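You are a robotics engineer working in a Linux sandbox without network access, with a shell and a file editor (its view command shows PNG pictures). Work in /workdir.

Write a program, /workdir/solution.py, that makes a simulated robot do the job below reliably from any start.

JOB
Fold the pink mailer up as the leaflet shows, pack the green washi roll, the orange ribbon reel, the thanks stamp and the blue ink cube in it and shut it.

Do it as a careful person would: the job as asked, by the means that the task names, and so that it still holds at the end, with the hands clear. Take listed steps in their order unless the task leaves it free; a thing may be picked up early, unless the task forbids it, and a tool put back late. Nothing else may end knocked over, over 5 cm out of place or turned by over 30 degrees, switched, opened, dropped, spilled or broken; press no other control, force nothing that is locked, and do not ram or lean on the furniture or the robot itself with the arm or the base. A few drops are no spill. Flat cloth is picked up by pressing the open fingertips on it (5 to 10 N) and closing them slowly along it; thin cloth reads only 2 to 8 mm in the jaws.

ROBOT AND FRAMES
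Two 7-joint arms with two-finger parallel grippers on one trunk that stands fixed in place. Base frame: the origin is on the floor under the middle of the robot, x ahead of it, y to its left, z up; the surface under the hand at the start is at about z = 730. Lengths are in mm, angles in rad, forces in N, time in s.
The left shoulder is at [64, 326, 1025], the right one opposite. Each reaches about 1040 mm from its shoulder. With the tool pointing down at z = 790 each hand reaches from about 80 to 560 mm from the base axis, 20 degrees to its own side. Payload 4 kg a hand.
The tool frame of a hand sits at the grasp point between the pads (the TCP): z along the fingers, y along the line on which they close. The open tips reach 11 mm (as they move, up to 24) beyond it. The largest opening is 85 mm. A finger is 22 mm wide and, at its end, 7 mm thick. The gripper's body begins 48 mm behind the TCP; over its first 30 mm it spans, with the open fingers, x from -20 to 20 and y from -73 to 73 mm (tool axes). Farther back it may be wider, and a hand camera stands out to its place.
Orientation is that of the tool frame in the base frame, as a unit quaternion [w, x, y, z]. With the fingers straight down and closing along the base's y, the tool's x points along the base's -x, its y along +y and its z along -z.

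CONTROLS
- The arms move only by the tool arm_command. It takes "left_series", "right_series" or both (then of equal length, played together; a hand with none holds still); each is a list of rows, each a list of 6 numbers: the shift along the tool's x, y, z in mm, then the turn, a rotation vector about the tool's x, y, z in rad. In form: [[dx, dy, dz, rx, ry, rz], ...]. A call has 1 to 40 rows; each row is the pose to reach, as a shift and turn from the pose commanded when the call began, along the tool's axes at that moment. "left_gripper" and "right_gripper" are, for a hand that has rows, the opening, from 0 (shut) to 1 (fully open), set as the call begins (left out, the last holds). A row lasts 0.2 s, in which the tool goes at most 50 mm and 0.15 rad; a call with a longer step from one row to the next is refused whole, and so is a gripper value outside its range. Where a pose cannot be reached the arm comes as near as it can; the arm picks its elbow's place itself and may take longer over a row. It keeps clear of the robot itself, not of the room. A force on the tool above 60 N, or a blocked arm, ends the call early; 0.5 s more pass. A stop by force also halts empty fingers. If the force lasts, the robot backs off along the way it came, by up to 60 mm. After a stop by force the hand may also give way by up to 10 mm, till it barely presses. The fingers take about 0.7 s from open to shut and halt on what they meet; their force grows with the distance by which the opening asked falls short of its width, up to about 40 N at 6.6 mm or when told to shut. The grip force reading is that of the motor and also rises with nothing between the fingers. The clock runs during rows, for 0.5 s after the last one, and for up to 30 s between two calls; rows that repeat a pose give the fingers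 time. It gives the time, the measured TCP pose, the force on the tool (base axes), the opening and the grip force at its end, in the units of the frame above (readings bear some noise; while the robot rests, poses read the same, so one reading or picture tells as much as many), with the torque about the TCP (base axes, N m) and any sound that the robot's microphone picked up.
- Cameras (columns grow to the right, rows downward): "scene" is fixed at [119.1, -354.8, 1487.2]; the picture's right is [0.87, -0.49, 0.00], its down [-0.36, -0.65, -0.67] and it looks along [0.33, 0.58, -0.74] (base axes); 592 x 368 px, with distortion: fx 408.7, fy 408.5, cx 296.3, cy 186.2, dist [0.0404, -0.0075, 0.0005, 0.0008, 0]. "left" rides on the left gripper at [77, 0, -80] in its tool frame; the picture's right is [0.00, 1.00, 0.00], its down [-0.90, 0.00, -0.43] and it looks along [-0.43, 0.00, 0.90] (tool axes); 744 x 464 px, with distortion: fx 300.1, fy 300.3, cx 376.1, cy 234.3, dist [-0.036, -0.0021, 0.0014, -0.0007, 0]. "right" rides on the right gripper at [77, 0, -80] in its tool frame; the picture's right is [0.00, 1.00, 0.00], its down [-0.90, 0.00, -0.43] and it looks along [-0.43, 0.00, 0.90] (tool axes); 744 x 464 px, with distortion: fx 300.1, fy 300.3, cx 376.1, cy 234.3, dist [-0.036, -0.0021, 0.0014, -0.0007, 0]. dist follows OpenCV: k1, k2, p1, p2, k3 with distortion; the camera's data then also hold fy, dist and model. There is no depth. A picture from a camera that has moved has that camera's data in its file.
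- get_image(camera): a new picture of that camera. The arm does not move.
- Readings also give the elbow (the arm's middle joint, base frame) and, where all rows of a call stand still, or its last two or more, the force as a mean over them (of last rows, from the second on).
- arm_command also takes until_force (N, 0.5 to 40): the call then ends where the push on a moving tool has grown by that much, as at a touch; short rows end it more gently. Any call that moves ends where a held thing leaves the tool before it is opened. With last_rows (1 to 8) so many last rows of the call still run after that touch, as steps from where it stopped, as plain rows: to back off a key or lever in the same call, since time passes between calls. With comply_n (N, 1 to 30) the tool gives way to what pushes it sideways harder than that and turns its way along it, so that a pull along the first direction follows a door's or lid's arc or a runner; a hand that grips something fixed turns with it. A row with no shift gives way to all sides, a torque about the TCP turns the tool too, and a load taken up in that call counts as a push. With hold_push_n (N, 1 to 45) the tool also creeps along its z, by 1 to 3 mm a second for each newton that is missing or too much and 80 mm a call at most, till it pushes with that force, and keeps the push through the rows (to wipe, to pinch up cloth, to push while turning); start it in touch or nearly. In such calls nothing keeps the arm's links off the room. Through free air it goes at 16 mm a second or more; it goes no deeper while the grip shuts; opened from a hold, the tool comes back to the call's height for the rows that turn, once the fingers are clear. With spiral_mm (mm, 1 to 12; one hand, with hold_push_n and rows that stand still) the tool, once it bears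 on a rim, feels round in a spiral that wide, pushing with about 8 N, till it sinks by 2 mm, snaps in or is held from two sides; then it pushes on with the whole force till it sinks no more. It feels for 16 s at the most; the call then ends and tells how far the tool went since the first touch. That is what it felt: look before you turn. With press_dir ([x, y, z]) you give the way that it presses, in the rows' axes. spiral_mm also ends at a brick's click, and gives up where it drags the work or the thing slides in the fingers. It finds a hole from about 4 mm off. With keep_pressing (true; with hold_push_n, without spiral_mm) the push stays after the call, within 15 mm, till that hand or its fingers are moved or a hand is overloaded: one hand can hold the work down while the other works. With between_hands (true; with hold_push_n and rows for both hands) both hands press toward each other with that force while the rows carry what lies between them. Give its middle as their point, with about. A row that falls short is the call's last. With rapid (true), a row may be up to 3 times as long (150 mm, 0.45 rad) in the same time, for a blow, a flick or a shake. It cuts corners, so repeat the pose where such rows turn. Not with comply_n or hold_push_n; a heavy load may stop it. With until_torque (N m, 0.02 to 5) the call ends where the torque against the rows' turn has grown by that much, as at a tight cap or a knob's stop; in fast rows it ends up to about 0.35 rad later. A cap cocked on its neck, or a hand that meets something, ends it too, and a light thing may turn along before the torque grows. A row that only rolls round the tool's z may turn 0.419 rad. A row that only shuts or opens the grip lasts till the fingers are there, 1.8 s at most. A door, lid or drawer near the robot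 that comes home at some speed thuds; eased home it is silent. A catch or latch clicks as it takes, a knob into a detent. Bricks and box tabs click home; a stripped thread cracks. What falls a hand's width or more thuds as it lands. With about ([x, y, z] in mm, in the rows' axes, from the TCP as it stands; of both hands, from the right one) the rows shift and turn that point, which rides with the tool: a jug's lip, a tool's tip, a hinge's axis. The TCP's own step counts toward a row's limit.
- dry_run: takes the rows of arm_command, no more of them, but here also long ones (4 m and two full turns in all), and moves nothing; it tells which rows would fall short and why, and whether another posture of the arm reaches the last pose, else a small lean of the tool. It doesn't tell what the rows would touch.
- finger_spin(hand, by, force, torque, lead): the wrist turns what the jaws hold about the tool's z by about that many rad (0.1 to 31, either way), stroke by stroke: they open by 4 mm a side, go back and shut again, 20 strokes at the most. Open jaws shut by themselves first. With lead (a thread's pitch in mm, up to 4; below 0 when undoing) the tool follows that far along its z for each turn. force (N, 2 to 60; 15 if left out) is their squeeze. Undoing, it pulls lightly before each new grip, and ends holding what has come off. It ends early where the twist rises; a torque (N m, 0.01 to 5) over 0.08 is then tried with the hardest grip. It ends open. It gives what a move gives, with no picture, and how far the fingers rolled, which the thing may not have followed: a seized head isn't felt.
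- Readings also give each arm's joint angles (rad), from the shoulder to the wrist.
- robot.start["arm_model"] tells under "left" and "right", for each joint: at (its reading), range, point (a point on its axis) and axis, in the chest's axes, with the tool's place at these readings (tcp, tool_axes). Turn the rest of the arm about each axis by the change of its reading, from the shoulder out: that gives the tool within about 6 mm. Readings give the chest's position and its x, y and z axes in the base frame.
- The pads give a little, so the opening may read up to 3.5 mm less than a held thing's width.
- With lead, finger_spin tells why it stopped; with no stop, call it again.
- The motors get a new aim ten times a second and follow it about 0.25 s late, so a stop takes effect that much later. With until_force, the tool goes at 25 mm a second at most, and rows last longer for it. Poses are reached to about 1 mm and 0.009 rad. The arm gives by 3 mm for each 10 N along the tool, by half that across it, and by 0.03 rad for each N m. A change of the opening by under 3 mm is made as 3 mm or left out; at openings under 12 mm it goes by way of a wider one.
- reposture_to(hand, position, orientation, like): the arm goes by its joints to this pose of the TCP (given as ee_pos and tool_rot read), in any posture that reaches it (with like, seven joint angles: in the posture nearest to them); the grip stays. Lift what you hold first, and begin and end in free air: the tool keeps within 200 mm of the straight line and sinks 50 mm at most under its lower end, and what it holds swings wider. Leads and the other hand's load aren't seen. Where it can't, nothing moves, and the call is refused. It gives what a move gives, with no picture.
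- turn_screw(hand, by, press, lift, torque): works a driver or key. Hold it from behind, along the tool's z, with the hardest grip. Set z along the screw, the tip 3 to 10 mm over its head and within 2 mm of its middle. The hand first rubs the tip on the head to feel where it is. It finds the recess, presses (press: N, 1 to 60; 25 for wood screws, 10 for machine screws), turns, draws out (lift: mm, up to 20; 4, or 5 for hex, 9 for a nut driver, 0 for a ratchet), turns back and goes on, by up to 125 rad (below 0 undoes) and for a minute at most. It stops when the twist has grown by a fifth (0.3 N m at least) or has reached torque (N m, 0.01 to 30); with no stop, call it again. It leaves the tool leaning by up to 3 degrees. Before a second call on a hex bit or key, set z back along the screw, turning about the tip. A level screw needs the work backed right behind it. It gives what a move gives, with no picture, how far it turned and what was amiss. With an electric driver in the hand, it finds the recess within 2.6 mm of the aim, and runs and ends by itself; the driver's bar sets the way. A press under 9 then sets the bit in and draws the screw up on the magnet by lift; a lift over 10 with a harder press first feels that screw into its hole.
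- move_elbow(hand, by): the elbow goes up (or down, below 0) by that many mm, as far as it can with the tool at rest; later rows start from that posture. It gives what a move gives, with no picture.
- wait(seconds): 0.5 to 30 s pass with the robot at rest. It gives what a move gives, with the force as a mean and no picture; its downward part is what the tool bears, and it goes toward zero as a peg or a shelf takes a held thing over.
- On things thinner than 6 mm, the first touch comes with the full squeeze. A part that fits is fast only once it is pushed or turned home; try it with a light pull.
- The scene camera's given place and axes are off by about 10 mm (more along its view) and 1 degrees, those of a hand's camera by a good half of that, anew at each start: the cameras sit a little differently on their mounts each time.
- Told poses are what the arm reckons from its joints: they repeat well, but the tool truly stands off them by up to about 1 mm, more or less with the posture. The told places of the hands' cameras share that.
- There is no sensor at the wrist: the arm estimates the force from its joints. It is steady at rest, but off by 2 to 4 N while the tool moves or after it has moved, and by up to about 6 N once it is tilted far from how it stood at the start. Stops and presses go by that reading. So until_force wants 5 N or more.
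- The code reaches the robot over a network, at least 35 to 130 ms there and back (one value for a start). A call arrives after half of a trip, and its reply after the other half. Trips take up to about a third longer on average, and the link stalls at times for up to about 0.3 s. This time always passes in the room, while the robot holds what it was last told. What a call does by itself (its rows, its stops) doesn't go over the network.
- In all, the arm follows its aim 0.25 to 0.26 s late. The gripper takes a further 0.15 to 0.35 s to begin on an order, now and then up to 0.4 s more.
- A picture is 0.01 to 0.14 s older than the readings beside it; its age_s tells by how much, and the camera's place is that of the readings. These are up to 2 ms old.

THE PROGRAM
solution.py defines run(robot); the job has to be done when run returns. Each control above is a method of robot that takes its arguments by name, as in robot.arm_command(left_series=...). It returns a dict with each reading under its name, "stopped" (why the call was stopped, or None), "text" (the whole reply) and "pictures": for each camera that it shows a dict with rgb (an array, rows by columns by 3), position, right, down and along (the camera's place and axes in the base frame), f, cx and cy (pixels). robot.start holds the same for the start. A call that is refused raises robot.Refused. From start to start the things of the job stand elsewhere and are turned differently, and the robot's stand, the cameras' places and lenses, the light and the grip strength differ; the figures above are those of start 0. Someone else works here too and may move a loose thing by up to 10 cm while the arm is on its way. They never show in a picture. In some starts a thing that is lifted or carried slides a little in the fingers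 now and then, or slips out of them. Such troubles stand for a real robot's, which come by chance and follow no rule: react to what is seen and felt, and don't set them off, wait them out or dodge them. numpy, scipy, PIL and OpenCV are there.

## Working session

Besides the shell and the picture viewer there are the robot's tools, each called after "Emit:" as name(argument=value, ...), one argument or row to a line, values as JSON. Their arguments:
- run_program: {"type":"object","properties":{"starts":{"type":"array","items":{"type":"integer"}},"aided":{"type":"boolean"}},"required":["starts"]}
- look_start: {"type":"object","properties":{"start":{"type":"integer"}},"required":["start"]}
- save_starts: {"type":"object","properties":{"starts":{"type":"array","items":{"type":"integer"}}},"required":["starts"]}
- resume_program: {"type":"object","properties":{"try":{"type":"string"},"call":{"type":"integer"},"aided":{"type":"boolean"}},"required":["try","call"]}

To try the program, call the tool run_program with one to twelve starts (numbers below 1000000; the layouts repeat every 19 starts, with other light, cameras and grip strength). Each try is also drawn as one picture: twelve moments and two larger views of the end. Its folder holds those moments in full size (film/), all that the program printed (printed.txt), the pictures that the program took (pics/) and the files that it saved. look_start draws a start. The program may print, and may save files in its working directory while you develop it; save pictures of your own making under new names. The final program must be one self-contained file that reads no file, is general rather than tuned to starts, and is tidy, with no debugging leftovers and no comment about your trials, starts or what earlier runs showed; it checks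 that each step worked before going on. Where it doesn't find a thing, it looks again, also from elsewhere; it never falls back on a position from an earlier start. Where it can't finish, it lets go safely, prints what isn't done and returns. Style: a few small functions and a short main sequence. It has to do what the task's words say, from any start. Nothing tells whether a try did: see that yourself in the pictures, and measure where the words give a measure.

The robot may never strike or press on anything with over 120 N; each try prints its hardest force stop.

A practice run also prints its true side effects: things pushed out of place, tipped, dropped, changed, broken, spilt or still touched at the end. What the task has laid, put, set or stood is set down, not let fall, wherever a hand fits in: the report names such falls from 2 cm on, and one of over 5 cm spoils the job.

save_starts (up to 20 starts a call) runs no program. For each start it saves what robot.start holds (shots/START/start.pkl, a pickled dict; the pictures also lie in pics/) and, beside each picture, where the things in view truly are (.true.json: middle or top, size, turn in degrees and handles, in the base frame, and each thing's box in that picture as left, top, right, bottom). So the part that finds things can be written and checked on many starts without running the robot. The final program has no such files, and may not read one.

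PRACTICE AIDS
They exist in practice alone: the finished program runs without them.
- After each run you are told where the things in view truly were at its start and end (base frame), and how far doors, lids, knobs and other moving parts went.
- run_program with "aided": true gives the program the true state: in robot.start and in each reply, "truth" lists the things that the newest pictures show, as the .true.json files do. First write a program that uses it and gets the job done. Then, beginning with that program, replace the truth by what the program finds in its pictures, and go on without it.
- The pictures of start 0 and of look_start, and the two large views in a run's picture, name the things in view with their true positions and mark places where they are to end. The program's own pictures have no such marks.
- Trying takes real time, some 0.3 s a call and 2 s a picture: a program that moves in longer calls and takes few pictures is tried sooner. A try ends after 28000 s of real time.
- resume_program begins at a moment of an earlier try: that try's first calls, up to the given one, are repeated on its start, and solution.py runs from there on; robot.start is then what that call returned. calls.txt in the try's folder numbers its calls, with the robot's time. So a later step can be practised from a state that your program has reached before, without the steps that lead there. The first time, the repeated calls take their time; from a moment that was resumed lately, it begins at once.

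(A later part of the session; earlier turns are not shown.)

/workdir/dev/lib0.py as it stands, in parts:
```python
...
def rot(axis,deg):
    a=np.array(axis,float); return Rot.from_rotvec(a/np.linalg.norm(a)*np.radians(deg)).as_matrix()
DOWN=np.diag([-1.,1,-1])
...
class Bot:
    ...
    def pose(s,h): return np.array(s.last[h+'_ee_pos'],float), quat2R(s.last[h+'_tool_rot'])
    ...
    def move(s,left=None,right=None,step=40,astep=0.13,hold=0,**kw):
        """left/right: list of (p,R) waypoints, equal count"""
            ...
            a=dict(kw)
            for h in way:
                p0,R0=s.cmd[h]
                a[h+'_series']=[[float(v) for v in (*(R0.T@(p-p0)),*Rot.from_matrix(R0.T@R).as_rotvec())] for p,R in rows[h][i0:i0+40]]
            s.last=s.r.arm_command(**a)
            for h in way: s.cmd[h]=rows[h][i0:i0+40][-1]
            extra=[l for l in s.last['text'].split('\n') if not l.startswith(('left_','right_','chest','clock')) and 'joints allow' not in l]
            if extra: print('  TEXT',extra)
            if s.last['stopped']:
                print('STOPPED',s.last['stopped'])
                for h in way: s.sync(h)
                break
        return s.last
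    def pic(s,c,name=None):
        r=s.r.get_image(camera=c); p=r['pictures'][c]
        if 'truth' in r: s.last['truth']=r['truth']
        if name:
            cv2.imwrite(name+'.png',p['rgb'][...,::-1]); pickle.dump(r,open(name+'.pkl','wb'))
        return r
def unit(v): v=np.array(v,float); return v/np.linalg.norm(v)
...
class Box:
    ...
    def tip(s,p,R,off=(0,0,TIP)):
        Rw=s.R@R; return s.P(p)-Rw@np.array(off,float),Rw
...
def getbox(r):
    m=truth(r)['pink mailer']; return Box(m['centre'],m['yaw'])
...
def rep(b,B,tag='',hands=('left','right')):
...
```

Emit:
run_program(
  starts=[16],
  aided=true,
)

```text
start 16: the program ran to its end; ended at 9 s after 5 calls; force stops 0; side effects: none; picture: runs/005_start16/film.png
truly, at the start (base frame, mm): pink mailer middle [354.0, 119.0, 731.0], turned -97.0 degrees; green washi roll middle [315.0, -214.0, 743.0], turned 94.0 degrees; pink mailer inside top [358.0, 118.0, 733.0], turned -97.0 degrees; orange ribbon reel middle [420.0, -293.0, 743.0], turned -106.0 degrees; thanks stamp middle [321.0, -299.0, 743.0], turned -80.0 degrees; blue ink cube middle [415.0, -207.0, 743.0], turned -92.0 degrees; pink mailer lid middle [542.0, 95.0, 731.0], turned to -0.0 degrees (shut 90.0, open 0.0); pink mailer back wall middle [449.0, 107.0, 731.0], turned to -0.0 degrees (shut 90.0, open 0.0); pink mailer tuck flap middle [632.0, 84.0, 731.0], turned to -0.0 degrees (shut 90.0, open 0.0); pink mailer right lid wing middle [530.0, -15.0, 731.0], turned to 0.0 degrees (shut 90.0, open 0.0); pink mailer left lid wing middle [557.0, 205.0, 731.0], turned to 0.0 degrees (shut 90.0, open 0.0); pink mailer right back ear middle [432.0, -16.0, 731.0], turned to 0.0 degrees (shut 90.0, open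 0.0); pink mailer left back ear middle [463.0, 230.0, 731.0], turned to 0.0 degrees (shut 90.0, open 0.0); teal t-shirt middle [588.0, -450.0, 763.0], its own corners (two of the hem, then the upper outer ends) [[509.0, -397.0, 732.0], [684.0, -377.0, 735.0], [655.0, -445.0, 731.0], [566.0, -453.0, 731.0]], the middle of its top edge [652.0, -467.0, 732.0], 18% lying open; box leaflet middle [820.0, 50.0, 863.0], turned -78.0 degrees; pink mailer right outer wall middle [338.0, -10.0, 731.0], turned to 0.0 degrees (shut 90.0, open 0.0)
truly, at the end (base frame, mm): pink mailer middle [354.0, 119.0, 731.0], turned -97.0 degrees; green washi roll middle [315.0, -214.0, 743.0], turned 94.0 degrees; pink mailer inside top [358.0, 118.0, 733.0], turned -97.0 degrees; orange ribbon reel middle [420.0, -293.0, 743.0], turned -106.0 degrees; thanks stamp middle [321.0, -299.0, 743.0], turned -80.0 degrees; blue ink cube middle [415.0, -207.0, 743.0], turned -92.0 degrees; pink mailer right outer wall middle [338.0, -10.0, 731.0], turned to 0.0 degrees (shut 90.0, open 0.0); pink mailer front wall middle [260.0, 130.0, 731.0], turned to 0.0 degrees (shut 90.0, open 0.0); pink mailer right back ear middle [432.0, -16.0, 731.0], turned to 0.0 degrees (shut 90.0, open 0.0); pink mailer back wall middle [449.0, 107.0, 731.0], turned to -0.0 degrees (shut 90.0, open 0.0); pink mailer left front ear middle [276.0, 253.0, 731.0], turned to -0.0 degrees (shut 90.0, open 0.0); pink mailer right wall top middle [334.0, -45.0, 731.0], turned to 0.0 degrees (shut 90.0, open 0.0); pink mailer right front ear middle [245.0, 8.0, 731.0], turned to -0.0 degrees (shut 90.0, open 0.0); pink mailer right inner wall middle [330.0, -79.0, 731.0], turned to 0.0 degrees (shut 90.0, open 0.0); pink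 mailer left outer wall middle [370.0, 248.0, 731.0], turned to 0.0 degrees (shut 90.0, open 0.0); pink mailer right lid wing middle [530.0, -15.0, 731.0], turned to 0.0 degrees (shut 90.0, open 0.0)
truly, parts that move: pink mailer lid turns from 90 (shut) to 0 (open) degrees: -0 at the start, -0 to -0 on the way, -0 at the end; pink mailer back wall turns from 90 (shut) to 0 (open) degrees: -0 at the start, -0 to -0 on the way, -0 at the end; pink mailer tuck flap turns from 90 (shut) to 0 (open) degrees: -0 at the start, -0 to -0 on the way, -0 at the end; pink mailer right lid wing turns from 90 (shut) to 0 (open) degrees: 0 at the start, 0 to 0 on the way, 0 at the end; pink mailer left lid wing turns from 90 (shut) to 0 (open) degrees: 0 at the start, 0 to 0 on the way, 0 at the end; pink mailer right back ear turns from 90 (shut) to 0 (open) degrees: 0 at the start, 0 to 0 on the way, 0 at the end; pink mailer left back ear turns from 90 (shut) to 0 (open) degrees: 0 at the start, 0 to 0 on the way, 0 at the end; pink mailer right outer wall turns from 90 (shut) to 0 (open) degrees: 0 at the start, 0 to 0 on the way, 0 at the end
 6.0 mm and 0.0 rad)']
[near] t=7 l:tip[-144.7   40.3   49.7] e[ 0.3  0.3 34.7] F[ 0.5 -0.6 -0.2] w0.0 r:tip[ 20.2 -49.8  46.9] e[ 0.2  0.2 26.9] F[-2.7 -0.4  2.1] w0.0 | box [354.0, 119.0, 731.0] -97.0 tilt 0 
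{'stopped': None, 'text': "clock: 7.3\nleft_ee_pos: [215.3, 176.6, 803.7]\nleft_tool_rot: [0.0, 0.062, 0.998, 0.0]\nleft_ft_force: [0.4, -0.7, -0.2]\nleft_ft_torque: [-0.01, 0.1, -0.02]\nleft_gripper_width: 0.0\nleft_grasp_force: 26.8\nleft_joint angles: [0.0, 0.632, -1.082, 2.529, 1.143, 0.611, 1.213]\nleft_elbow: [304.0, 339.0, 1368.0]\nleft hand out of reach, approached as far as the arm can: row 2 (row 2: joint 4 at its end (1 is at the shoulder); short by 6.0 mm and 0.0 rad)\nright_ee_pos: [366.3, 53.4, 796.6]\nright_tool_rot: [0.019, 0.057, 0.952, 0.3]\nright_ft_force: [-2.7, -0.1, 2.1]\nright_ft_torque: [-0.13, -0.42, 0.08]\nright_gripper_width: 0.0\nright_grasp_force: 26.3\nright_joint angles: [1.07, 0.756, 0.621, 2.197, -1.833, 0.848, -2.238]\nright_elbow: [206.1, -78.0, 1329.0]\nleft joints allow a turn about the tool's z of: [2.094, -4.712]\nright joints allow a turn about the tool's z of: [0.873, -5.76]\nchest position: [0.0, -0.0, 1024.9]\nchest axes: [[1.0, 0.0, 0.0], [0.0, 1.0, 0.0], [0.0, 0.0, 1.0]]", 'clock': 7.3, 'left_ee_pos': [215.3, 176.6, 803.7], 'left_tool_rot': [0.0, 0.062, 0.998, 0.0], 'left_ft_force': [0.4, -0.7, -0.2], 'left_ft_torque': [-0.01, 0.1, -0.02], 'left_gripper_width': 0.0, 'left_grasp_force': 26.8, 'left_joint angles': [0.0, 0.632, -1.082, 2.529, 1.143, 0.611, 1.213], 'left_elbow': [304.0, 339.0, 1368.0], 'left hand out of reach, approached as far as the arm can': 'row 2 (row 2: joint 4 at its end (1 is at the shoulder); short by 6.0 mm and 0.0 rad)', 'right_ee_pos': [366.3, 53.4, 796.6], 'right_tool_rot': [0.019, 0.057, 0.952, 0.3], 'right_ft_force': [-2.7, -0.1, 2.1], 'right_ft_torque': [-0.13, -0.42, 0.08], 'right_gripper_width': 0.0, 'right_grasp_force': 26.3, 'right_joint angles': [1.07, 0.756, 0.621, 2.197, -1.833, 0.848, -2.238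], 'right_elbow': [206.1, -78.0, 1329.0], "left joints allow a turn about the tool's z of": [2.094, -4.712], "right joints allow a turn about the tool's z of": [0.873, -5.76], 'chest position': [0.0, -0.0, 1024.9], 'chest axes': [[1.0, 0.0, 0.0], [0.0, 1.0, 0.0], [0.0, 0.0, 1.0]], 'pictures': {}}
[still] t=9 l:tip[-144.7   40.3   49.7] e[ 0.3  0.3 34.7] F[ 0.5 -0.6 -0.1] w0.0 r:tip[ 20.3 -49.8  46.9] e[ 0.3  0.2 26.9] F[-2.6 -0.5  2.1] w0.0 | box [354.0, 119.0, 731.0] -97.0 tilt 0
```

View /workdir/runs/004_start16/film.png

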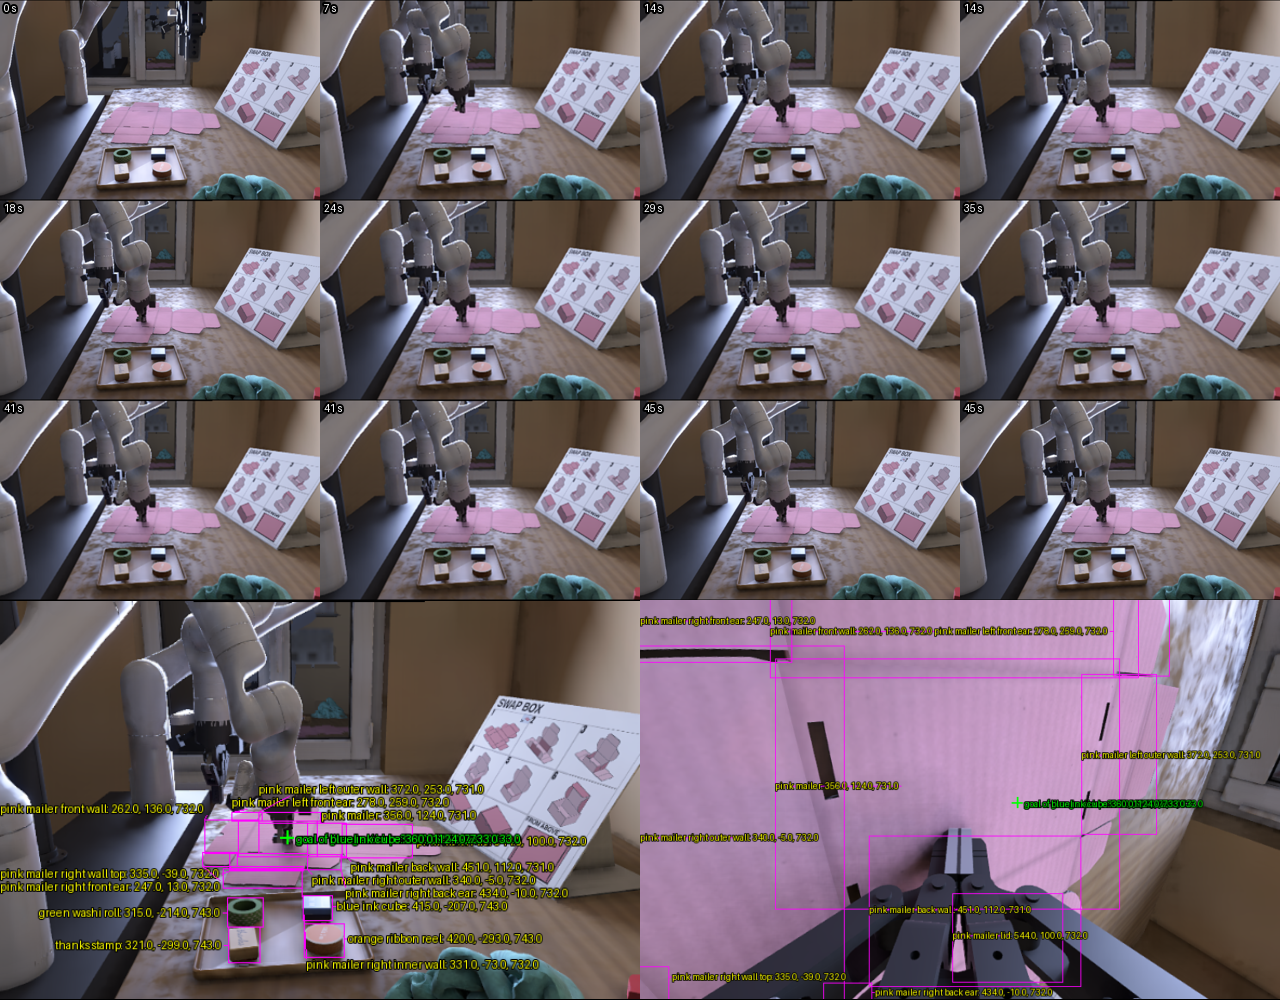

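```bash
cd /workdir; python3 - <<'E'
s=open('dev/lib0.py').read()
s=s.replace("""            if s.last['stopped']:""","""            if s.last['stopped'] or 'out of reach' in s.last['text']:""")
open('dev/lib0.py','w').write(s)
E
cat > dev/e1.py <<'E'
def run(robot):
    b=Bot(robot); B=getbox(robot.start)
    RH=rot(X,35)@DOWN
    b.move(right=[B.tip([20,-50,100],RH)],left=[B.tip([-145,40,100],DOWN)],left_gripper=0,right_gripper=0); rep(b,B,'above')
    b.move(right=[B.tip([20,-50,15],RH)],left=[B.tip([-145,40,10],DOWN)]); rep(b,B,'near')
    b.move(right=[B.tip([20,-50,-5],RH)],step=1,until_force=10); rep(b,B,'rtouch')
    b.move(right=[b.cmd['right']],hold=4); rep(b,B,'still')
    p,R=b.cmd['right']; b.move(right=[(p-3*Z,R)],hold=4); rep(b,B,'press')
    b.move(left=[B.tip([-145,40,-5],DOWN)],step=1,until_force=6); rep(b,B,'ltouch')
    b.move(left=[b.cmd['left']],hold=4); rep(b,B,'still')
    b.pic('scene','s0'); b.pic('left','l0')
    for z in (3,2,1,0,-1,-2,-3):
        b.move(left=[B.tip([-145,40,z],DOWN)],hold=3); rep(b,B,f'z{z}',['left'])
    b.move(left=[B.tip([-145,40,0.5],DOWN)],hold=3); rep(b,B,f'z',['left'])
    for u in range(-140,-133,1):
        b.move(left=[B.tip([u,40,0.5],DOWN)],hold=2); rep(b,B,f'u{u}',['left'])
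    for z in (3,6,10,15,20):
        b.move(left=[B.tip([-134,40,z],DOWN)],hold=2); rep(b,B,f'z{z}',['left'])
    b.pic('scene','s1'); b.pic('left','l1'); rep(b,B,f'z{z}')
E
cat dev/lib0.py dev/e1.py > solution.py
cat > dev/p.sh <<'E'
#!/bin/bash
d=$(ls -d /workdir/runs/* | tail -1); echo $d; cut -c1-${2:-300} $d/printed.txt | tail -${1:-100}
E
chmod +x dev/p.sh
```

```text
(no output)
```

Emit:
run_program(
  starts=[5],
  aided=true,
)

```text
start 5: the program ran to its end; ended at 42 s after 31 calls; force stops 0; side effects: swap box is still touched; picture: runs/006_start5/film.png
truly, at the start (base frame, mm): pink mailer middle [460.0, 176.0, 731.0], turned -98.0 degrees; green washi roll middle [417.0, -289.0, 743.0], turned -179.0 degrees; pink mailer inside top [464.0, 175.0, 733.0], turned -98.0 degrees; orange ribbon reel middle [500.0, -187.0, 743.0], turned -19.0 degrees; thanks stamp middle [503.0, -287.0, 743.0], turned 7.0 degrees; blue ink cube middle [414.0, -189.0, 743.0], turned -5.0 degrees; pink mailer right back ear middle [538.0, 41.0, 731.0], turned to 0.0 degrees (shut 90.0, open 0.0); pink mailer back wall middle [555.0, 163.0, 731.0], turned to -0.0 degrees (shut 90.0, open 0.0); pink mailer right outer wall middle [443.0, 47.0, 731.0], turned to 0.0 degrees (shut 90.0, open 0.0); pink mailer right lid wing middle [635.0, 41.0, 731.0], turned to 0.0 degrees (shut 90.0, open 0.0); pink mailer lid middle [648.0, 151.0, 731.0], turned to -0.0 degrees (shut 90.0, open 0.0); pink mailer right wall top middle [439.0, 12.0, 731.0], turned to 0.0 degrees (shut 90.0, open 0.0); teal t-shirt middle [688.0, -349.0, 763.0], its own corners (two of the hem, then the upper outer ends) [[609.0, -297.0, 732.0], [784.0, -276.0, 735.0],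 [755.0, -345.0, 731.0], [667.0, -353.0, 731.0]], the middle of its top edge [752.0, -366.0, 732.0], 18% lying open; bamboo tray middle [458.0, -238.0, 737.0], turned 1.0 degrees; pink mailer right inner wall middle [434.0, -22.0, 731.0], turned to 0.0 degrees (shut 90.0, open 0.0); pink mailer right front ear middle [351.0, 66.0, 731.0], turned to -0.0 degrees (shut 90.0, open 0.0)
truly, at the end (base frame, mm): pink mailer middle [464.0, 176.0, 731.0], turned -99.0 degrees; green washi roll middle [417.0, -289.0, 743.0], turned -179.0 degrees; pink mailer inside top [468.0, 175.0, 733.0], turned -99.0 degrees; blue ink cube middle [414.0, -189.0, 743.0], turned -5.0 degrees; pink mailer front wall middle [370.0, 190.0, 732.0], turned to 0.2 degrees (shut 90.0, open 0.0); pink mailer right outer wall middle [444.0, 47.0, 731.0], turned to 0.0 degrees (shut 90.0, open 0.0); pink mailer right back ear middle [539.0, 39.0, 732.0], turned to 0.0 degrees (shut 90.0, open 0.0); pink mailer back wall middle [558.0, 161.0, 731.0], turned to 0.0 degrees (shut 90.0, open 0.0); pink mailer left front ear middle [389.0, 312.0, 732.0], turned to 0.0 degrees (shut 90.0, open 0.0); pink mailer right wall top middle [439.0, 13.0, 732.0], turned to -0.0 degrees (shut 90.0, open 0.0); pink mailer right front ear middle [352.0, 67.0, 732.0], turned to 0.0 degrees (shut 90.0, open 0.0); pink mailer right inner wall middle [434.0, -21.0, 732.0], turned to -0.0 degrees (shut 90.0, open 0.0); pink mailer left outer wall middle [483.0, 304.0, 732.0], turned to 0.0 degrees (shut 90.0, open 0.0); pink mailer right lid wing middle [636.0, 38.0, 732.0], turned to 0.0 degrees (shut 90.0, open 0.0); pink mailer lid middle [651.0, 147.0, 731.0], turned to -0.0 degrees (shut 90.0, open 0.0); pink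 mailer left wall top middle [488.0, 339.0, 732.0], turned to -0.0 degrees (shut 90.0, open 0.0)
truly, parts that move: pink mailer right back ear turns from 90 (shut) to 0 (open) degrees: 0 at the start, 0 to 0 on the way, 0 at the end; pink mailer back wall turns from 90 (shut) to 0 (open) degrees: -0 at the start, -0 to -0 on the way, 0 at the end; pink mailer right outer wall turns from 90 (shut) to 0 (open) degrees: 0 at the start, 0 to 0 on the way, 0 at the end; pink mailer right lid wing turns from 90 (shut) to 0 (open) degrees: 0 at the start, 0 to 0 on the way, 0 at the end; pink mailer lid turns from 90 (shut) to 0 (open) degrees: -0 at the start, -0 to -0 on the way, -0 at the end; pink mailer right wall top turns from 90 (shut) to 0 (open) degrees: 0 at the start, 0 to 0 on the way, -0 at the end; pink mailer right inner wall turns from 90 (shut) to 0 (open) degrees: 0 at the start, 0 to 0 on the way, -0 at the end; pink mailer right front ear turns from 90 (shut) to 0 (open) degrees: -0 at the start, -0 to -0 on the way, 0 at the end
-98.0 tilt 0 
[z2] t=19 l:tip[-144.2   40.1    1.7] e[ 0.8  0.2 -0.3] F[-0.7 -0.5  1.2] w0.0 | box [460.0, 176.0, 731.0] -98.0 tilt 0 
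[z1] t=21 l:tip[-144.2   40.     1. ] e[0.8 0.1 0. ] F[1.6 0.5 0.6] w0.0 | box [460.0, 176.0, 731.0] -98.0 tilt 0 
[z0] t=22 l:tip[-143.9   40.1    0. ] e[1.1 0.2 0. ] F[ 0.1  0.3 -0.9] w0.0 | box [460.0, 176.0, 731.0] -98.0 tilt 0 
[z-1] t=24 l:tip[-143.9   40.1    0. ] e[1.1 0.2 1. ] F[-0.3  0.2  1.7] w0.0 | box [460.0, 176.0, 731.0] -98.0 tilt 0 
[z-2] t=25 l:tip[-143.9   40.1   -0.1] e[1.1 0.2 1.9] F[-0.7  0.3  4.8] w0.0 | box [460.0, 176.0, 731.0] -98.0 tilt 0 
[z-3] t=26 l:tip[-143.9   40.1   -0.1] e[1.1 0.2 2.9] F[-0.9  0.5  7.7] w0.0 | box [460.0, 176.0, 731.0] -98.0 tilt 0 
[z] t=28 l:tip[-143.9   40.1    0. ] e[ 1.1  0.2 -0.5] F[-0.6 -0.1 -0.6] w0.0 | box [460.0, 176.0, 731.0] -98.0 tilt 0 
[u-140] t=29 l:tip[-139.6   40.4    0.2] e[ 0.4  0.5 -0.3] F[-1.1  0.4  1.3] w0.0 | box [460.0, 176.0, 731.0] -98.0 tilt 0 
[u-139] t=30 l:tip[-138.5   39.8    0.2] e[ 0.5 -0.1 -0.3] F[-1.4  0.5  0.3] w0.0 | box [460.0, 176.0, 731.0] -98.0 tilt 0 
[u-138] t=31 l:tip[-137.4   40.1    0.3] e[ 0.6  0.2 -0.2] F[-1.5 -0.1  0. ] w0.0 | box [461.0, 176.0, 731.0] -98.0 tilt 0 
[u-137] t=33 l:tip[-136.4   40.5    0.3] e[ 0.6  0.6 -0.2] F[-2.4  0.8  1.8] w0.0 | box [461.0, 176.0, 731.0] -98.0 tilt 0 
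[u-136] t=34 l:tip[-135.7   40.     0.4] e[ 0.3  0.1 -0.1] F[-0.6  1.9 -0.2] w0.0 | box [462.0, 176.0, 731.0] -98.0 tilt 0 
[u-135] t=35 l:tip[-134.6   40.4    0.6] e[0.5 0.5 0.1] F[-1.9  1.9  0.6] w0.0 | box [463.0, 175.0, 731.0] -98.0 tilt 0 
[u-134] t=36 l:tip[-134.    39.9    0.7] e[0.  0.  0.2] F[-1.9  2.1  0.8] w0.0 | box [463.0, 175.0, 731.0] -98.0 tilt 0 
[z3] t=37 l:tip[-133.3   40.     3. ] e[0.7 0.1 0. ] F[ 0.5 -0.   0.7] w0.0 | box [464.0, 176.0, 731.0] -99.0 tilt 0 
[z6] t=39 l:tip[-133.5   40.     5.9] e[ 0.5  0.1 -0.1] F[-1.3 -1.2 -0.3] w0.0 | box [464.0, 176.0, 731.0] -99.0 tilt 0 
[z10] t=40 l:tip[-133.4   40.     9.7] e[ 0.6  0.1 -0.3] F[-0.5  0.8 -0.6] w0.0 | box [464.0, 176.0, 731.0] -99.0 tilt 0 
[z15] t=41 l:tip[-133.2   40.4   14.9] e[ 0.8  0.5 -0.1] F[-0.4 -0.7 -1.1] w0.0 | box [464.0, 176.0, 731.0] -99.0 tilt 0 
[z20] t=42 l:tip[-133.3   40.3   19.9] e[ 0.7  0.4 -0.1] F[ 0.3  0.1 -0.4] w0.0 | box [464.0, 176.0, 731.0] -99.0 tilt 0 
[z20] t=42 l:tip[-133.3   40.3   19.9] e[ 0.7  0.4 -0.1] F[ 0.3  0.1 -0.4] w0.0 r:tip[ 21.1 -49.9   4.8] e[ 0.1 -0.1  3. ] F[ 0.1 -1.6  2. ] w0.0 | box [464.0, 176.0, 731.0] -99.0 tilt 0
```

```bash
cd /workdir; dev/p.sh | head -30
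```

```text
/workdir/runs/006_start5
[above] t=3 l:tip[-145.6   40.1  100.1] e[-0.6  0.2  0.1] F[0.4 0.1 0.3] w0.0 r:tip[ 20.8 -49.9  99.2] e[ 0.6  0.2 -0.8] F[ 0.2 -1.7 -0.5] w0.0 | box [460.0, 176.0, 731.0] -98.0 tilt 0 
[near] t=4 l:tip[-145.5   40.1    9.9] e[-0.4  0.3 -0.1] F[-0.6 -1.8 -1. ] w0.0 r:tip[ 20.4 -50.2  15. ] e[ 0.4 -0.2  0. ] F[-0.7 -2.2 -0.8] w0.0 | box [460.0, 176.0, 731.0] -98.0 tilt 0 
  TEXT ["stopped in row 17 (right hand): the force on the tool changed by as much as was asked; the commanded pose now lies on the row's line, as far along as the tool got"]
STOPPED stopped in row 17 (right hand): the force on the tool changed by as much as was asked; the commanded pose now lies on the row's line, as far along as the tool got
[rtouch] t=8 l:tip[-145.3   40.1   10.2] e[-0.3  0.2  0.2] F[-0.1 -1.4 -0.9] w0.0 r:tip[ 20.9 -49.8   4.7] e[0. 0. 0.] F[-0.2 -1.5  2.3] w0.0 | box [460.0, 176.0, 731.0] -98.0 tilt 0 
[still] t=10 l:tip[-145.3   40.2   10.2] e[-0.3  0.3  0.2] F[-0.  -1.4 -0.8] w0.0 r:tip[ 20.9 -49.8   4.7] e[0. 0. 0.] F[ 0.3 -1.1  2.5] w0.0 | box [460.0, 176.0, 731.0] -98.0 tilt 0 
[press] t=12 l:tip[-145.4   40.1   10.2] e[-0.4  0.2  0.2] F[-0.1 -1.4 -0.9] w0.0 r:tip[ 21.  -49.9   4.3] e[ 0.  -0.1  2.5] F[-0.4 -3.   7.3] w0.0 | box [460.0, 176.0, 731.0] -98.0 tilt 0 
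  TEXT ["stopped in row 13 (left hand): the force on the tool changed by as much as was asked; the commanded pose now lies on the row's line, as far along as the tool got"]
STOPPED stopped in row 13 (left hand): the force on the tool changed by as much as was asked; the commanded pose now lies on the row's line, as far along as the tool got
[ltouch] t=15 l:tip[-146.   40.    0.] e[0. 0. 0.] F[-1.2  0.9  1.9] w0.0 r:tip[ 21.  -49.9   4.8] e[ 0.  -0.1  3. ] F[ 0.2 -1.6  2. ] w0.0 | box [460.0, 176.0, 731.0] -98.0 tilt 0 
[still] t=16 l:tip[-145.9   39.9    0. ] e[ 0.1 -0.1  0. ] F[-1.2  0.7  1.6] w0.0 r:tip[ 21.  -49.9   4.8] e[ 0.  -0.1  3. ] F[ 0.3 -1.8  1.9] w0.0 | box [460.0, 176.0, 731.0] -98.0 tilt 0 
[z3] t=18 l:tip[-144.    40.3    3.1] e[1.  0.3 0.1] F[-0.4  0.2 -0.1] w0.0 | box [460.0, 176.0, 731.0] -98.0 tilt 0 
[z2] t=19 l:tip[-144.2   40.1    1.7] e[ 0.8  0.2 -0.3] F[-0.7 -0.5  1.2] w0.0 | box [460.0, 176.0, 731.0] -98.0 tilt 0 
[z1] t=21 l:tip[-144.2   40.     1. ] e[0.8 0.1 0. ] F[1.6 0.5 0.6] w0.0 | box [460.0, 176.0, 731.0] -98.0 tilt 0 
[z0] t=22 l:tip[-143.9   40.1    0. ] e[1.1 0.2 0. ] F[ 0.1  0.3 -0.9] w0.0 | box [460.0, 176.0, 731.0] -98.0 tilt 0 
[z-1] t=24 l:tip[-143.9   40.1    0. ] e[1.1 0.2 1. ] F[-0.3  0.2  1.7] w0.0 | box [460.0, 176.0, 731.0] -98.0 tilt 0 
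[z-2] t=25 l:tip[-143.9   40.1   -0.1] e[1.1 0.2 1.9] F[-0.7  0.3  4.8] w0.0 | box [460.0, 176.0, 731.0] -98.0 tilt 0 
[z-3] t=26 l:tip[-143.9   40.1   -0.1] e[1.1 0.2 2.9] F[-0.9  0.5  7.7] w0.0 | box [460.0, 176.0, 731.0] -98.0 tilt 0 
[z] t=28 l:tip[-143.9   40.1    0. ] e[ 1.1  0.2 -0.5] F[-0.6 -0.1 -0.6] w0.0 | box [460.0, 176.0, 731.0] -98.0 tilt 0 
[u-140] t=29 l:tip[-139.6   40.4    0.2] e[ 0.4  0.5 -0.3] F[-1.1  0.4  1.3] w0.0 | box [460.0, 176.0, 731.0] -98.0 tilt 0 
[u-139] t=30 l:tip[-138.5   39.8    0.2] e[ 0.5 -0.1 -0.3] F[-1.4  0.5  0.3] w0.0 | box [460.0, 176.0, 731.0] -98.0 tilt 0 
[u-138] t=31 l:tip[-137.4   40.1    0.3] e[ 0.6  0.2 -0.2] F[-1.5 -0.1  0. ] w0.0 | box [461.0, 176.0, 731.0] -98.0 tilt 0 
[u-137] t=33 l:tip[-136.4   40.5    0.3] e[ 0.6  0.6 -0.2] F[-2.4  0.8  1.8] w0.0 | box [461.0, 176.0, 731.0] -98.0 tilt 0 
[u-136] t=34 l:tip[-135.7   40.     0.4] e[ 0.3  0.1 -0.1] F[-0.6  1.9 -0.2] w0.0 | box [462.0, 176.0, 731.0] -98.0 tilt 0 
[u-135] t=35 l:tip[-134.6   40.4    0.6] e[0.5 0.5 0.1] F[-1.9  1.9  0.6] w0.0 | box [463.0, 175.0, 731.0] -98.0 tilt 0 
[u-134] t=36 l:tip[-134.    39.9    0.7] e[0.  0.  0.2] F[-1.9  2.1  0.8] w0.0 | box [463.0, 175.0, 731.0] -98.0 tilt 0 
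[z3] t=37 l:tip[-133.3   40.     3. ] e[0.7 0.1 0. ] F[ 0.5 -0.   0.7] w0.0 | box [464.0, 176.0, 731.0] -99.0 tilt 0 
[z6] t=39 l:tip[-133.5   40.     5.9] e[ 0.5  0.1 -0.1] F[-1.3 -1.2 -0.3] w0.0 | box [464.0, 176.0, 731.0] -99.0 tilt 0 
[z10] t=40 l:tip[-133.4   40.     9.7] e[ 0.6  0.1 -0.3] F[-0.5  0.8 -0.6] w0.0 | box [464.0, 176.0, 731.0] -99.0 tilt 0 
```

```bash
cd /workdir; cat >> dev/lib0.py <<'E'
_log=open('log.txt','w')
def print(*a):
    _log.write(' '.join(str(x) for x in a)+'\n'); _log.flush()
E
sed -i 's/printed.txt/log.txt/' dev/p.sh
cat > dev/e1.py <<'E'
def run(robot):
    b=Bot(robot); B=getbox(robot.start)
    RH=rot(X,35)@DOWN
    b.move(right=[B.tip([20,-20,100],RH)],left=[B.tip([-145,20,100],DOWN)],left_gripper=0,right_gripper=0)
    b.move(right=[B.tip([20,-20,15],RH)],left=[B.tip([-145,20,10],DOWN)]); rep(b,B,'near')
    b.move(right=[B.tip([20,-20,-6],RH)],left=[B.tip([-145,20,0.3],DOWN)],step=3,hold=3); rep(b,B,'rtouch')
    b.pic('scene','s0'); b.pic('left','l0')
    for u in (-139,-137,-136,-135,-134):
        b.move(left=[B.tip([u,20,0.3],DOWN)],hold=2); rep(b,B,f'u{u}',['left'])
    for z in (2,4,6,10,15):
        b.move(left=[B.tip([-134+z*z/124,20,z],DOWN)],hold=2); rep(b,B,f'z{z}',['left'])
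    b.pic('scene','s1'); b.pic('left','l1'); rep(b,B,f'z{z}')
    for u in (-130,-120,-110,-100,-90,-80):
        b.move(left=[B.tip([u,20,15],DOWN)],step=3,hold=2); rep(b,B,f'u{u}',['left'])
    b.pic('scene','s2'); b.pic('left','l2'); rep(b,B,f'z{z}')
    for u in (-90,-100,-110,-120,-130,-140):
        b.move(left=[B.tip([u,20,15],DOWN)],step=3,hold=2); rep(b,B,f'u{u}',['left'])
    robot.wait(seconds=10); b.pic('left','l3'); rep(b,B,f'z{z}')
E
cat dev/lib0.py dev/e1.py > solution.py
```

```text
(no output)
```

Emit:
run_program(
  starts=[5],
  aided=true,
)

```text
start 5: the program ran to its end; ended at 51 s after 33 calls; force stops 0; side effects: swap box is still touched; picture: runs/007_start5/film.png
truly, at the start (base frame, mm): pink mailer middle [460.0, 176.0, 731.0], turned -98.0 degrees; green washi roll middle [417.0, -289.0, 743.0], turned -179.0 degrees; pink mailer inside top [464.0, 175.0, 733.0], turned -98.0 degrees; orange ribbon reel middle [500.0, -187.0, 743.0], turned -19.0 degrees; thanks stamp middle [503.0, -287.0, 743.0], turned 7.0 degrees; blue ink cube middle [414.0, -189.0, 743.0], turned -5.0 degrees; pink mailer right back ear middle [538.0, 41.0, 731.0], turned to 0.0 degrees (shut 90.0, open 0.0); pink mailer back wall middle [555.0, 163.0, 731.0], turned to -0.0 degrees (shut 90.0, open 0.0); pink mailer right outer wall middle [443.0, 47.0, 731.0], turned to 0.0 degrees (shut 90.0, open 0.0); pink mailer right lid wing middle [635.0, 41.0, 731.0], turned to 0.0 degrees (shut 90.0, open 0.0); pink mailer lid middle [648.0, 151.0, 731.0], turned to -0.0 degrees (shut 90.0, open 0.0); pink mailer right wall top middle [439.0, 12.0, 731.0], turned to 0.0 degrees (shut 90.0, open 0.0); teal t-shirt middle [688.0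, -349.0, 763.0], its own corners (two of the hem, then the upper outer ends) [[609.0, -297.0, 732.0], [784.0, -276.0, 735.0], [755.0, -345.0, 731.0], [667.0, -353.0, 731.0]], the middle of its top edge [752.0, -366.0, 732.0], 18% lying open; bamboo tray middle [458.0, -238.0, 737.0], turned 1.0 degrees; pink mailer right inner wall middle [434.0, -22.0, 731.0], turned to 0.0 degrees (shut 90.0, open 0.0); pink mailer right front ear middle [351.0, 66.0, 731.0], turned to -0.0 degrees (shut 90.0, open 0.0)
truly, at the end (base frame, mm): pink mailer middle [462.0, 178.0, 731.0], turned -98.0 degrees; green washi roll middle [417.0, -289.0, 743.0], turned -179.0 degrees; pink mailer inside top [466.0, 177.0, 733.0], turned -98.0 degrees; blue ink cube middle [414.0, -189.0, 743.0], turned -5.0 degrees; pink mailer front wall middle [368.0, 190.0, 732.0], turned to 0.5 degrees (shut 90.0, open 0.0); pink mailer back wall middle [557.0, 165.0, 731.0], turned to 0.0 degrees (shut 90.0, open 0.0); pink mailer right outer wall middle [444.0, 49.0, 731.0], turned to 0.0 degrees (shut 90.0, open 0.0); pink mailer right back ear middle [539.0, 42.0, 732.0], turned to 0.0 degrees (shut 90.0, open 0.0); pink mailer left front ear middle [385.0, 313.0, 732.0], turned to -0.0 degrees (shut 90.0, open 0.0); pink mailer right wall top middle [440.0, 14.0, 732.0], turned to -0.0 degrees (shut 90.0, open 0.0); pink mailer right front ear middle [352.0, 68.0, 732.0], turned to -0.0 degrees (shut 90.0, open 0.0); pink mailer left outer wall middle [480.0, 306.0, 731.0], turned to 0.0 degrees (shut 90.0, open 0.0); pink mailer right inner wall middle [435.0, -20.0, 732.0], turned to -0.0 degrees (shut 90.0, open 0.0); pink mailer lid middle [650.0, 152.0, 732.0], turned to -0.0 degrees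 (shut 90.0, open 0.0); pink mailer left back ear middle [572.0, 287.0, 732.0], turned to 0.0 degrees (shut 90.0, open 0.0); pink mailer right lid wing middle [636.0, 42.0, 731.0], turned to 0.0 degrees (shut 90.0, open 0.0)
truly, parts that move: pink mailer right back ear turns from 90 (shut) to 0 (open) degrees: 0 at the start, 0 to 0 on the way, 0 at the end; pink mailer back wall turns from 90 (shut) to 0 (open) degrees: -0 at the start, -0 to -0 on the way, 0 at the end; pink mailer right outer wall turns from 90 (shut) to 0 (open) degrees: 0 at the start, 0 to 0 on the way, 0 at the end; pink mailer right lid wing turns from 90 (shut) to 0 (open) degrees: 0 at the start, 0 to 0 on the way, 0 at the end; pink mailer lid turns from 90 (shut) to 0 (open) degrees: -0 at the start, -0 to -0 on the way, -0 at the end; pink mailer right wall top turns from 90 (shut) to 0 (open) degrees: 0 at the start, 0 to 0 on the way, -0 at the end; pink mailer right inner wall turns from 90 (shut) to 0 (open) degrees: 0 at the start, 0 to 0 on the way, -0 at the end; pink mailer right front ear turns from 90 (shut) to 0 (open) degrees: -0 at the start, -0 to -0 on the way, -0 at the end
```

```bash
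cd /workdir; dev/p.sh | head -30
```

```text
/workdir/runs/007_start5
[near] t=4 l:tip[-145.5   20.     9.5] e[-0.5  0.  -0.5] F[-0.2 -0.6  0.2] w0.0 r:tip[ 20.5 -20.   15.3] e[0.6 0.  0.2] F[-0.8 -1.6 -0.6] w0.0 | box [460.0, 176.0, 731.0] -98.0 tilt 0 
[rtouch] t=7 l:tip[-145.2   19.8    0.6] e[-0.3 -0.2  0.3] F[ 0.3 -0.2  1. ] w0.0 r:tip[ 21.5 -19.7   4. ] e[1.5 0.1 9.8] F[-2.8 -6.8 14.6] w0.0 | box [461.0, 177.0, 731.0] -98.0 tilt 0 
[u-139] t=8 l:tip[-139.    19.7    0. ] e[-0.1 -0.4 -0.3] F[ 0.7 -0.8  0. ] w0.0 | box [461.0, 177.0, 731.0] -98.0 tilt 0 
[u-137] t=10 l:tip[-137.1   19.9    0.5] e[-0.2 -0.1  0.2] F[-1.2  0.3  1. ] w0.0 | box [461.0, 177.0, 731.0] -98.0 tilt 0 
[u-136] t=11 l:tip[-136.8   20.1    0.6] e[-0.8  0.1  0.3] F[-3.4 -1.1  1. ] w0.0 | box [461.0, 177.0, 731.0] -98.0 tilt 0 
[u-135] t=12 l:tip[-136.3   20.6    0.6] e[-1.3  0.5  0.3] F[-3.7 -1.   1.3] w0.0 | box [461.0, 177.0, 731.0] -98.0 tilt 0 
[u-134] t=13 l:tip[-136.2   20.7    0.6] e[-2.1  0.7  0.3] F[-4.  -1.2  1.2] w0.0 | box [461.0, 177.0, 731.0] -98.0 tilt 0 
[z2] t=14 l:tip[-135.9   20.3    1.2] e[-1.9  0.3 -0.8] F[-3.6 -0.4 -0.3] w0.0 | box [462.0, 177.0, 731.0] -98.0 tilt 0 
[z4] t=16 l:tip[-136.1   20.9    3.7] e[-2.2  0.9 -0.3] F[-3.7 -0.2 -1.8] w0.0 | box [462.0, 177.0, 731.0] -98.0 tilt 0 F=3
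[z6] t=17 l:tip[-135.7   20.5    5.3] e[-2.   0.4 -0.7] F[-3.4  1.1 -0.3] w0.0 | box [462.0, 177.0, 731.0] -98.0 tilt 0 F=3
[z10] t=18 l:tip[-133.4   20.2   10.1] e[-0.3  0.1  0.1] F[-0.2  0.6  0. ] w0.0 | box [462.0, 177.0, 731.0] -98.0 tilt 0 
[z15] t=19 l:tip[-132.3   19.8   14.9] e[-0.3 -0.2 -0.1] F[-1.  -0.2 -0.1] w0.0 | box [462.0, 177.0, 731.0] -98.0 tilt 0 
[z15] t=19 l:tip[-132.3   19.8   14.9] e[-0.3 -0.2 -0.1] F[-1.  -0.2 -0.1] w0.0 r:tip[ 22.4 -18.8   3.7] e[2.3 0.9 9.5] F[-0.9 -5.8 14.5] w0.0 | box [462.0, 177.0, 731.0] -98.0 tilt 0 
[u-130] t=21 l:tip[-130.3   19.7   15.1] e[-0.4 -0.4  0.1] F[ 0.6  0.7 -0.1] w0.0 | box [462.0, 177.0, 731.0] -98.0 tilt 0 
[u-120] t=22 l:tip[-120.1   19.8   15.2] e[-0.2 -0.2  0.2] F[-1.  -0.5  0.6] w0.0 | box [462.0, 177.0, 731.0] -98.0 tilt 0 
[u-110] t=24 l:tip[-110.1   19.5   15. ] e[-0.2 -0.5  0. ] F[-1.  -0.3  1.3] w0.0 | box [462.0, 177.0, 731.0] -98.0 tilt 0 
[u-100] t=26 l:tip[-100.4   20.1   14.7] e[-0.5  0.  -0.3] F[-1.8  0.3  1.5] w0.0 | box [462.0, 177.0, 731.0] -98.0 tilt 0 
[u-90] t=28 l:tip[-90.3  19.9  15. ] e[-0.4 -0.2  0. ] F[-0.7  0.2  0.1] w0.0 | box [462.0, 177.0, 731.0] -98.0 tilt 0 
[u-80] t=30 l:tip[-80.5  19.9  15.2] e[-0.6 -0.1  0.2] F[-0.8 -0.7  0.1] w0.0 | box [462.0, 177.0, 731.0] -98.0 tilt 0 
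[z15] t=30 l:tip[-80.5  19.9  15.2] e[-0.6 -0.1  0.2] F[-0.8 -0.7  0.1] w0.0 r:tip[ 22.5 -18.6   3.7] e[2.4 1.2 9.5] F[-0.7 -5.8 14.4] w0.0 | box [462.0, 177.0, 731.0] -98.0 tilt 0 
[u-90] t=32 l:tip[-89.7  19.5  15.5] e[ 0.2 -0.5  0.5] F[1.2 0.5 0.4] w0.0 | box [462.0, 177.0, 731.0] -98.0 tilt 0 
[u-100] t=33 l:tip[-99.7  19.7  15.2] e[ 0.2 -0.4  0.2] F[-0.2 -0.7 -0.6] w0.0 | box [462.0, 177.0, 731.0] -98.0 tilt 0 
[u-110] t=35 l:tip[-109.7   20.4   15.3] e[0.2 0.3 0.3] F[0.9 1.2 0.1] w0.0 | box [462.0, 177.0, 731.0] -98.0 tilt 0 
[u-120] t=37 l:tip[-120.    19.8   15.6] e[-0.1 -0.2  0.6] F[ 0.7  0.3 -0.1] w0.0 | box [462.0, 177.0, 731.0] -98.0 tilt 0 
[u-130] t=39 l:tip[-129.7   19.8   15.2] e[ 0.2 -0.3  0.2] F[ 1.  -0.8 -0.8] w0.0 | box [462.0, 177.0, 731.0] -98.0 tilt 0 
[u-140] t=41 l:tip[-139.8   19.8   15.3] e[ 0.1 -0.3  0.3] F[ 1.1 -1.   0. ] w0.0 | box [462.0, 177.0, 731.0] -98.0 tilt 0 
[z15] t=41 l:tip[-139.8   19.8   15.3] e[ 0.1 -0.3  0.3] F[ 1.1 -1.   0. ] w0.0 r:tip[ 22.6 -18.2   3.8] e[2.5 1.6 9.6] F[-0.8 -5.4 14.2] w0.0 | box [462.0, 178.0, 731.0] -98.0 tilt 0 
```

```bash
cd /workdir; cat >> dev/lib0.py <<'E'
CAM_OFF=np.array([77.,0,-80]); CAM_R=np.array([[0,1,0],[-.903,0,-.43],[-.43,0,.903]]).T
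def campose(eye,target,down):
    a=unit(np.array(target,float)-eye); d=np.array(down,float); d=unit(d-a*(d@a)); C=np.stack([np.cross(d,a),d,a],1)
    R=Rot.from_matrix(C@CAM_R.T).as_matrix(); return np.array(eye,float)-R@CAM_OFF,R
E
cat > dev/e1.py <<'E'
def run(robot):
    b=Bot(robot); B=getbox(robot.start)
    P=np.array([480,150,900.])
    b.move(left=[(P,DOWN)],right=[campose(P+[0,-230,20],P+[0,0,20],X)],left_gripper=0,right_gripper=1)
    b.pic('right','g0'); pickle.dump(b.pose('left'),open('g0p.pkl','wb'))
    b.move(left=[(P,rot(Z,90)@DOWN)]); b.pic('right','g1'); pickle.dump(b.pose('left'),open('g1p.pkl','wb'))
    b.move(left=[(P,rot(Z,90)@DOWN)],left_gripper=1,hold=5); b.pic('right','g2')
    b.move(left=[(P,DOWN)],right=[campose(P+[0,-330,150],P+[0,0,150],X)],left_gripper=0); b.pic('right','g3')
    b.move(left=[(P,rot(Z,90)@DOWN)]); b.pic('right','g4')
    RH=rot(X,35)@DOWN; L=rot(Z,90)@DOWN
    b.move(right=[B.tip([20,-40,150],RH)],left=[B.tip([-145,60,150],L)],left_gripper=0,right_gripper=0)
    b.move(right=[B.tip([20,-20,15],RH)],left=[B.tip([-140,20,10],L)]); rep(b,B,'near')
    b.move(right=[B.tip([20,-20,-12],RH)],left=[B.tip([-140,20,0.3],L)],step=4,hold=1); rep(b,B,'rtouch')
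    b.pic('left','l0')
    for u in (-133,-130,-127):
        b.move(left=[B.tip([u,20,0.3],L)]); rep(b,B,f'u{u}',['left'])
    for z in (3,6,10,15,20,25):
        b.move(left=[B.tip([-127+z*z/124,20,z],L)]); rep(b,B,f'z{z}',['left'])
    b.pic('left','l1'); rep(b,B,f'z{z}')
    for u in (-110,-100,-90,-80,-70):
        b.move(left=[B.tip([u,20,25],L)],step=3,hold=2); rep(b,B,f'u{u}',['left'])
    b.pic('scene','s2'); b.pic('left','l2'); rep(b,B,f'z{z}')
    for u in (-80,-90,-100,-110,-120,-130,-140):
        b.move(left=[B.tip([u,20,25],L)],step=3,hold=2); rep(b,B,f'u{u}',['left'])
    robot.wait(seconds=10); b.pic('left','l3'); rep(b,B,f'z{z}')
E
cat dev/lib0.py dev/e1.py > solution.py
```

```text
(no output)
```

Emit:
run_program(
  starts=[5],
  aided=true,
)

```text
start 5: the program ran to its end; ended at 63 s after 40 calls; force stops 0; side effects: swap box is still touched; picture: runs/008_start5/film.png
truly, at the start (base frame, mm): pink mailer middle [460.0, 176.0, 731.0], turned -98.0 degrees; green washi roll middle [417.0, -289.0, 743.0], turned -179.0 degrees; pink mailer inside top [464.0, 175.0, 733.0], turned -98.0 degrees; orange ribbon reel middle [500.0, -187.0, 743.0], turned -19.0 degrees; thanks stamp middle [503.0, -287.0, 743.0], turned 7.0 degrees; blue ink cube middle [414.0, -189.0, 743.0], turned -5.0 degrees; pink mailer right back ear middle [538.0, 41.0, 731.0], turned to 0.0 degrees (shut 90.0, open 0.0); pink mailer back wall middle [555.0, 163.0, 731.0], turned to -0.0 degrees (shut 90.0, open 0.0); pink mailer right outer wall middle [443.0, 47.0, 731.0], turned to 0.0 degrees (shut 90.0, open 0.0); pink mailer right lid wing middle [635.0, 41.0, 731.0], turned to 0.0 degrees (shut 90.0, open 0.0); pink mailer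 lid middle [648.0, 151.0, 731.0], turned to -0.0 degrees (shut 90.0, open 0.0); pink mailer right wall top middle [439.0, 12.0, 731.0], turned to 0.0 degrees (shut 90.0, open 0.0); teal t-shirt middle [688.0, -349.0, 763.0], its own corners (two of the hem, then the upper outer ends) [[609.0, -297.0, 732.0], [784.0, -276.0, 735.0], [755.0, -345.0, 731.0], [667.0, -353.0, 731.0]], the middle of its top edge [752.0, -366.0, 732.0], 18% lying open; bamboo tray middle [458.0, -238.0, 737.0], turned 1.0 degrees; pink mailer right inner wall middle [434.0, -22.0, 731.0], turned to 0.0 degrees (shut 90.0, open 0.0); pink mailer right front ear middle [351.0, 66.0, 731.0], turned to -0.0 degrees (shut 90.0, open 0.0)
truly, at the end (base frame, mm): pink mailer middle [463.0, 178.0, 731.0], turned -98.0 degrees; green washi roll middle [417.0, -289.0, 743.0], turned -179.0 degrees; pink mailer inside top [467.0, 177.0, 733.0], turned -98.0 degrees; blue ink cube middle [414.0, -189.0, 743.0], turned -5.0 degrees; pink mailer front wall middle [368.0, 191.0, 732.0], turned to 0.4 degrees (shut 90.0, open 0.0); pink mailer back wall middle [558.0, 165.0, 731.0], turned to 0.0 degrees (shut 90.0, open 0.0); pink mailer right outer wall middle [445.0, 49.0, 732.0], turned to 0.1 degrees (shut 90.0, open 0.0); pink mailer right back ear middle [540.0, 43.0, 732.0], turned to 0.0 degrees (shut 90.0, open 0.0); pink mailer left front ear middle [386.0, 313.0, 732.0], turned to -0.0 degrees (shut 90.0, open 0.0); pink mailer right wall top middle [441.0, 15.0, 732.0], turned to -0.0 degrees (shut 90.0, open 0.0); pink mailer right front ear middle [353.0, 68.0, 732.0], turned to 0.0 degrees (shut 90.0, open 0.0); pink mailer left outer wall middle [480.0, 307.0, 732.0], turned to 0.1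 degrees (shut 90.0, open 0.0); pink mailer right inner wall middle [436.0, -19.0, 732.0], turned to -0.0 degrees (shut 90.0, open 0.0); pink mailer lid middle [651.0, 153.0, 732.0], turned to -0.0 degrees (shut 90.0, open 0.0); pink mailer left back ear middle [573.0, 288.0, 732.0], turned to 0.0 degrees (shut 90.0, open 0.0); pink mailer right lid wing middle [637.0, 43.0, 731.0], turned to 0.0 degrees (shut 90.0, open 0.0)
truly, parts that move: pink mailer right back ear turns from 90 (shut) to 0 (open) degrees: 0 at the start, 0 to 0 on the way, 0 at the end; pink mailer back wall turns from 90 (shut) to 0 (open) degrees: -0 at the start, -0 to -0 on the way, 0 at the end; pink mailer right outer wall turns from 90 (shut) to 0 (open) degrees: 0 at the start, 0 to 0.1 on the way, 0.1 at the end; pink mailer right lid wing turns from 90 (shut) to 0 (open) degrees: 0 at the start, 0 to 0 on the way, 0 at the end; pink mailer lid turns from 90 (shut) to 0 (open) degrees: -0 at the start, -0 to -0 on the way, -0 at the end; pink mailer right wall top turns from 90 (shut) to 0 (open) degrees: 0 at the start, 0 to 0 on the way, -0 at the end; pink mailer right inner wall turns from 90 (shut) to 0 (open) degrees: 0 at the start, 0 to 0 on the way, -0 at the end; pink mailer right front ear turns from 90 (shut) to 0 (open) degrees: -0 at the start, -0 to -0 on the way, 0 at the end
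```

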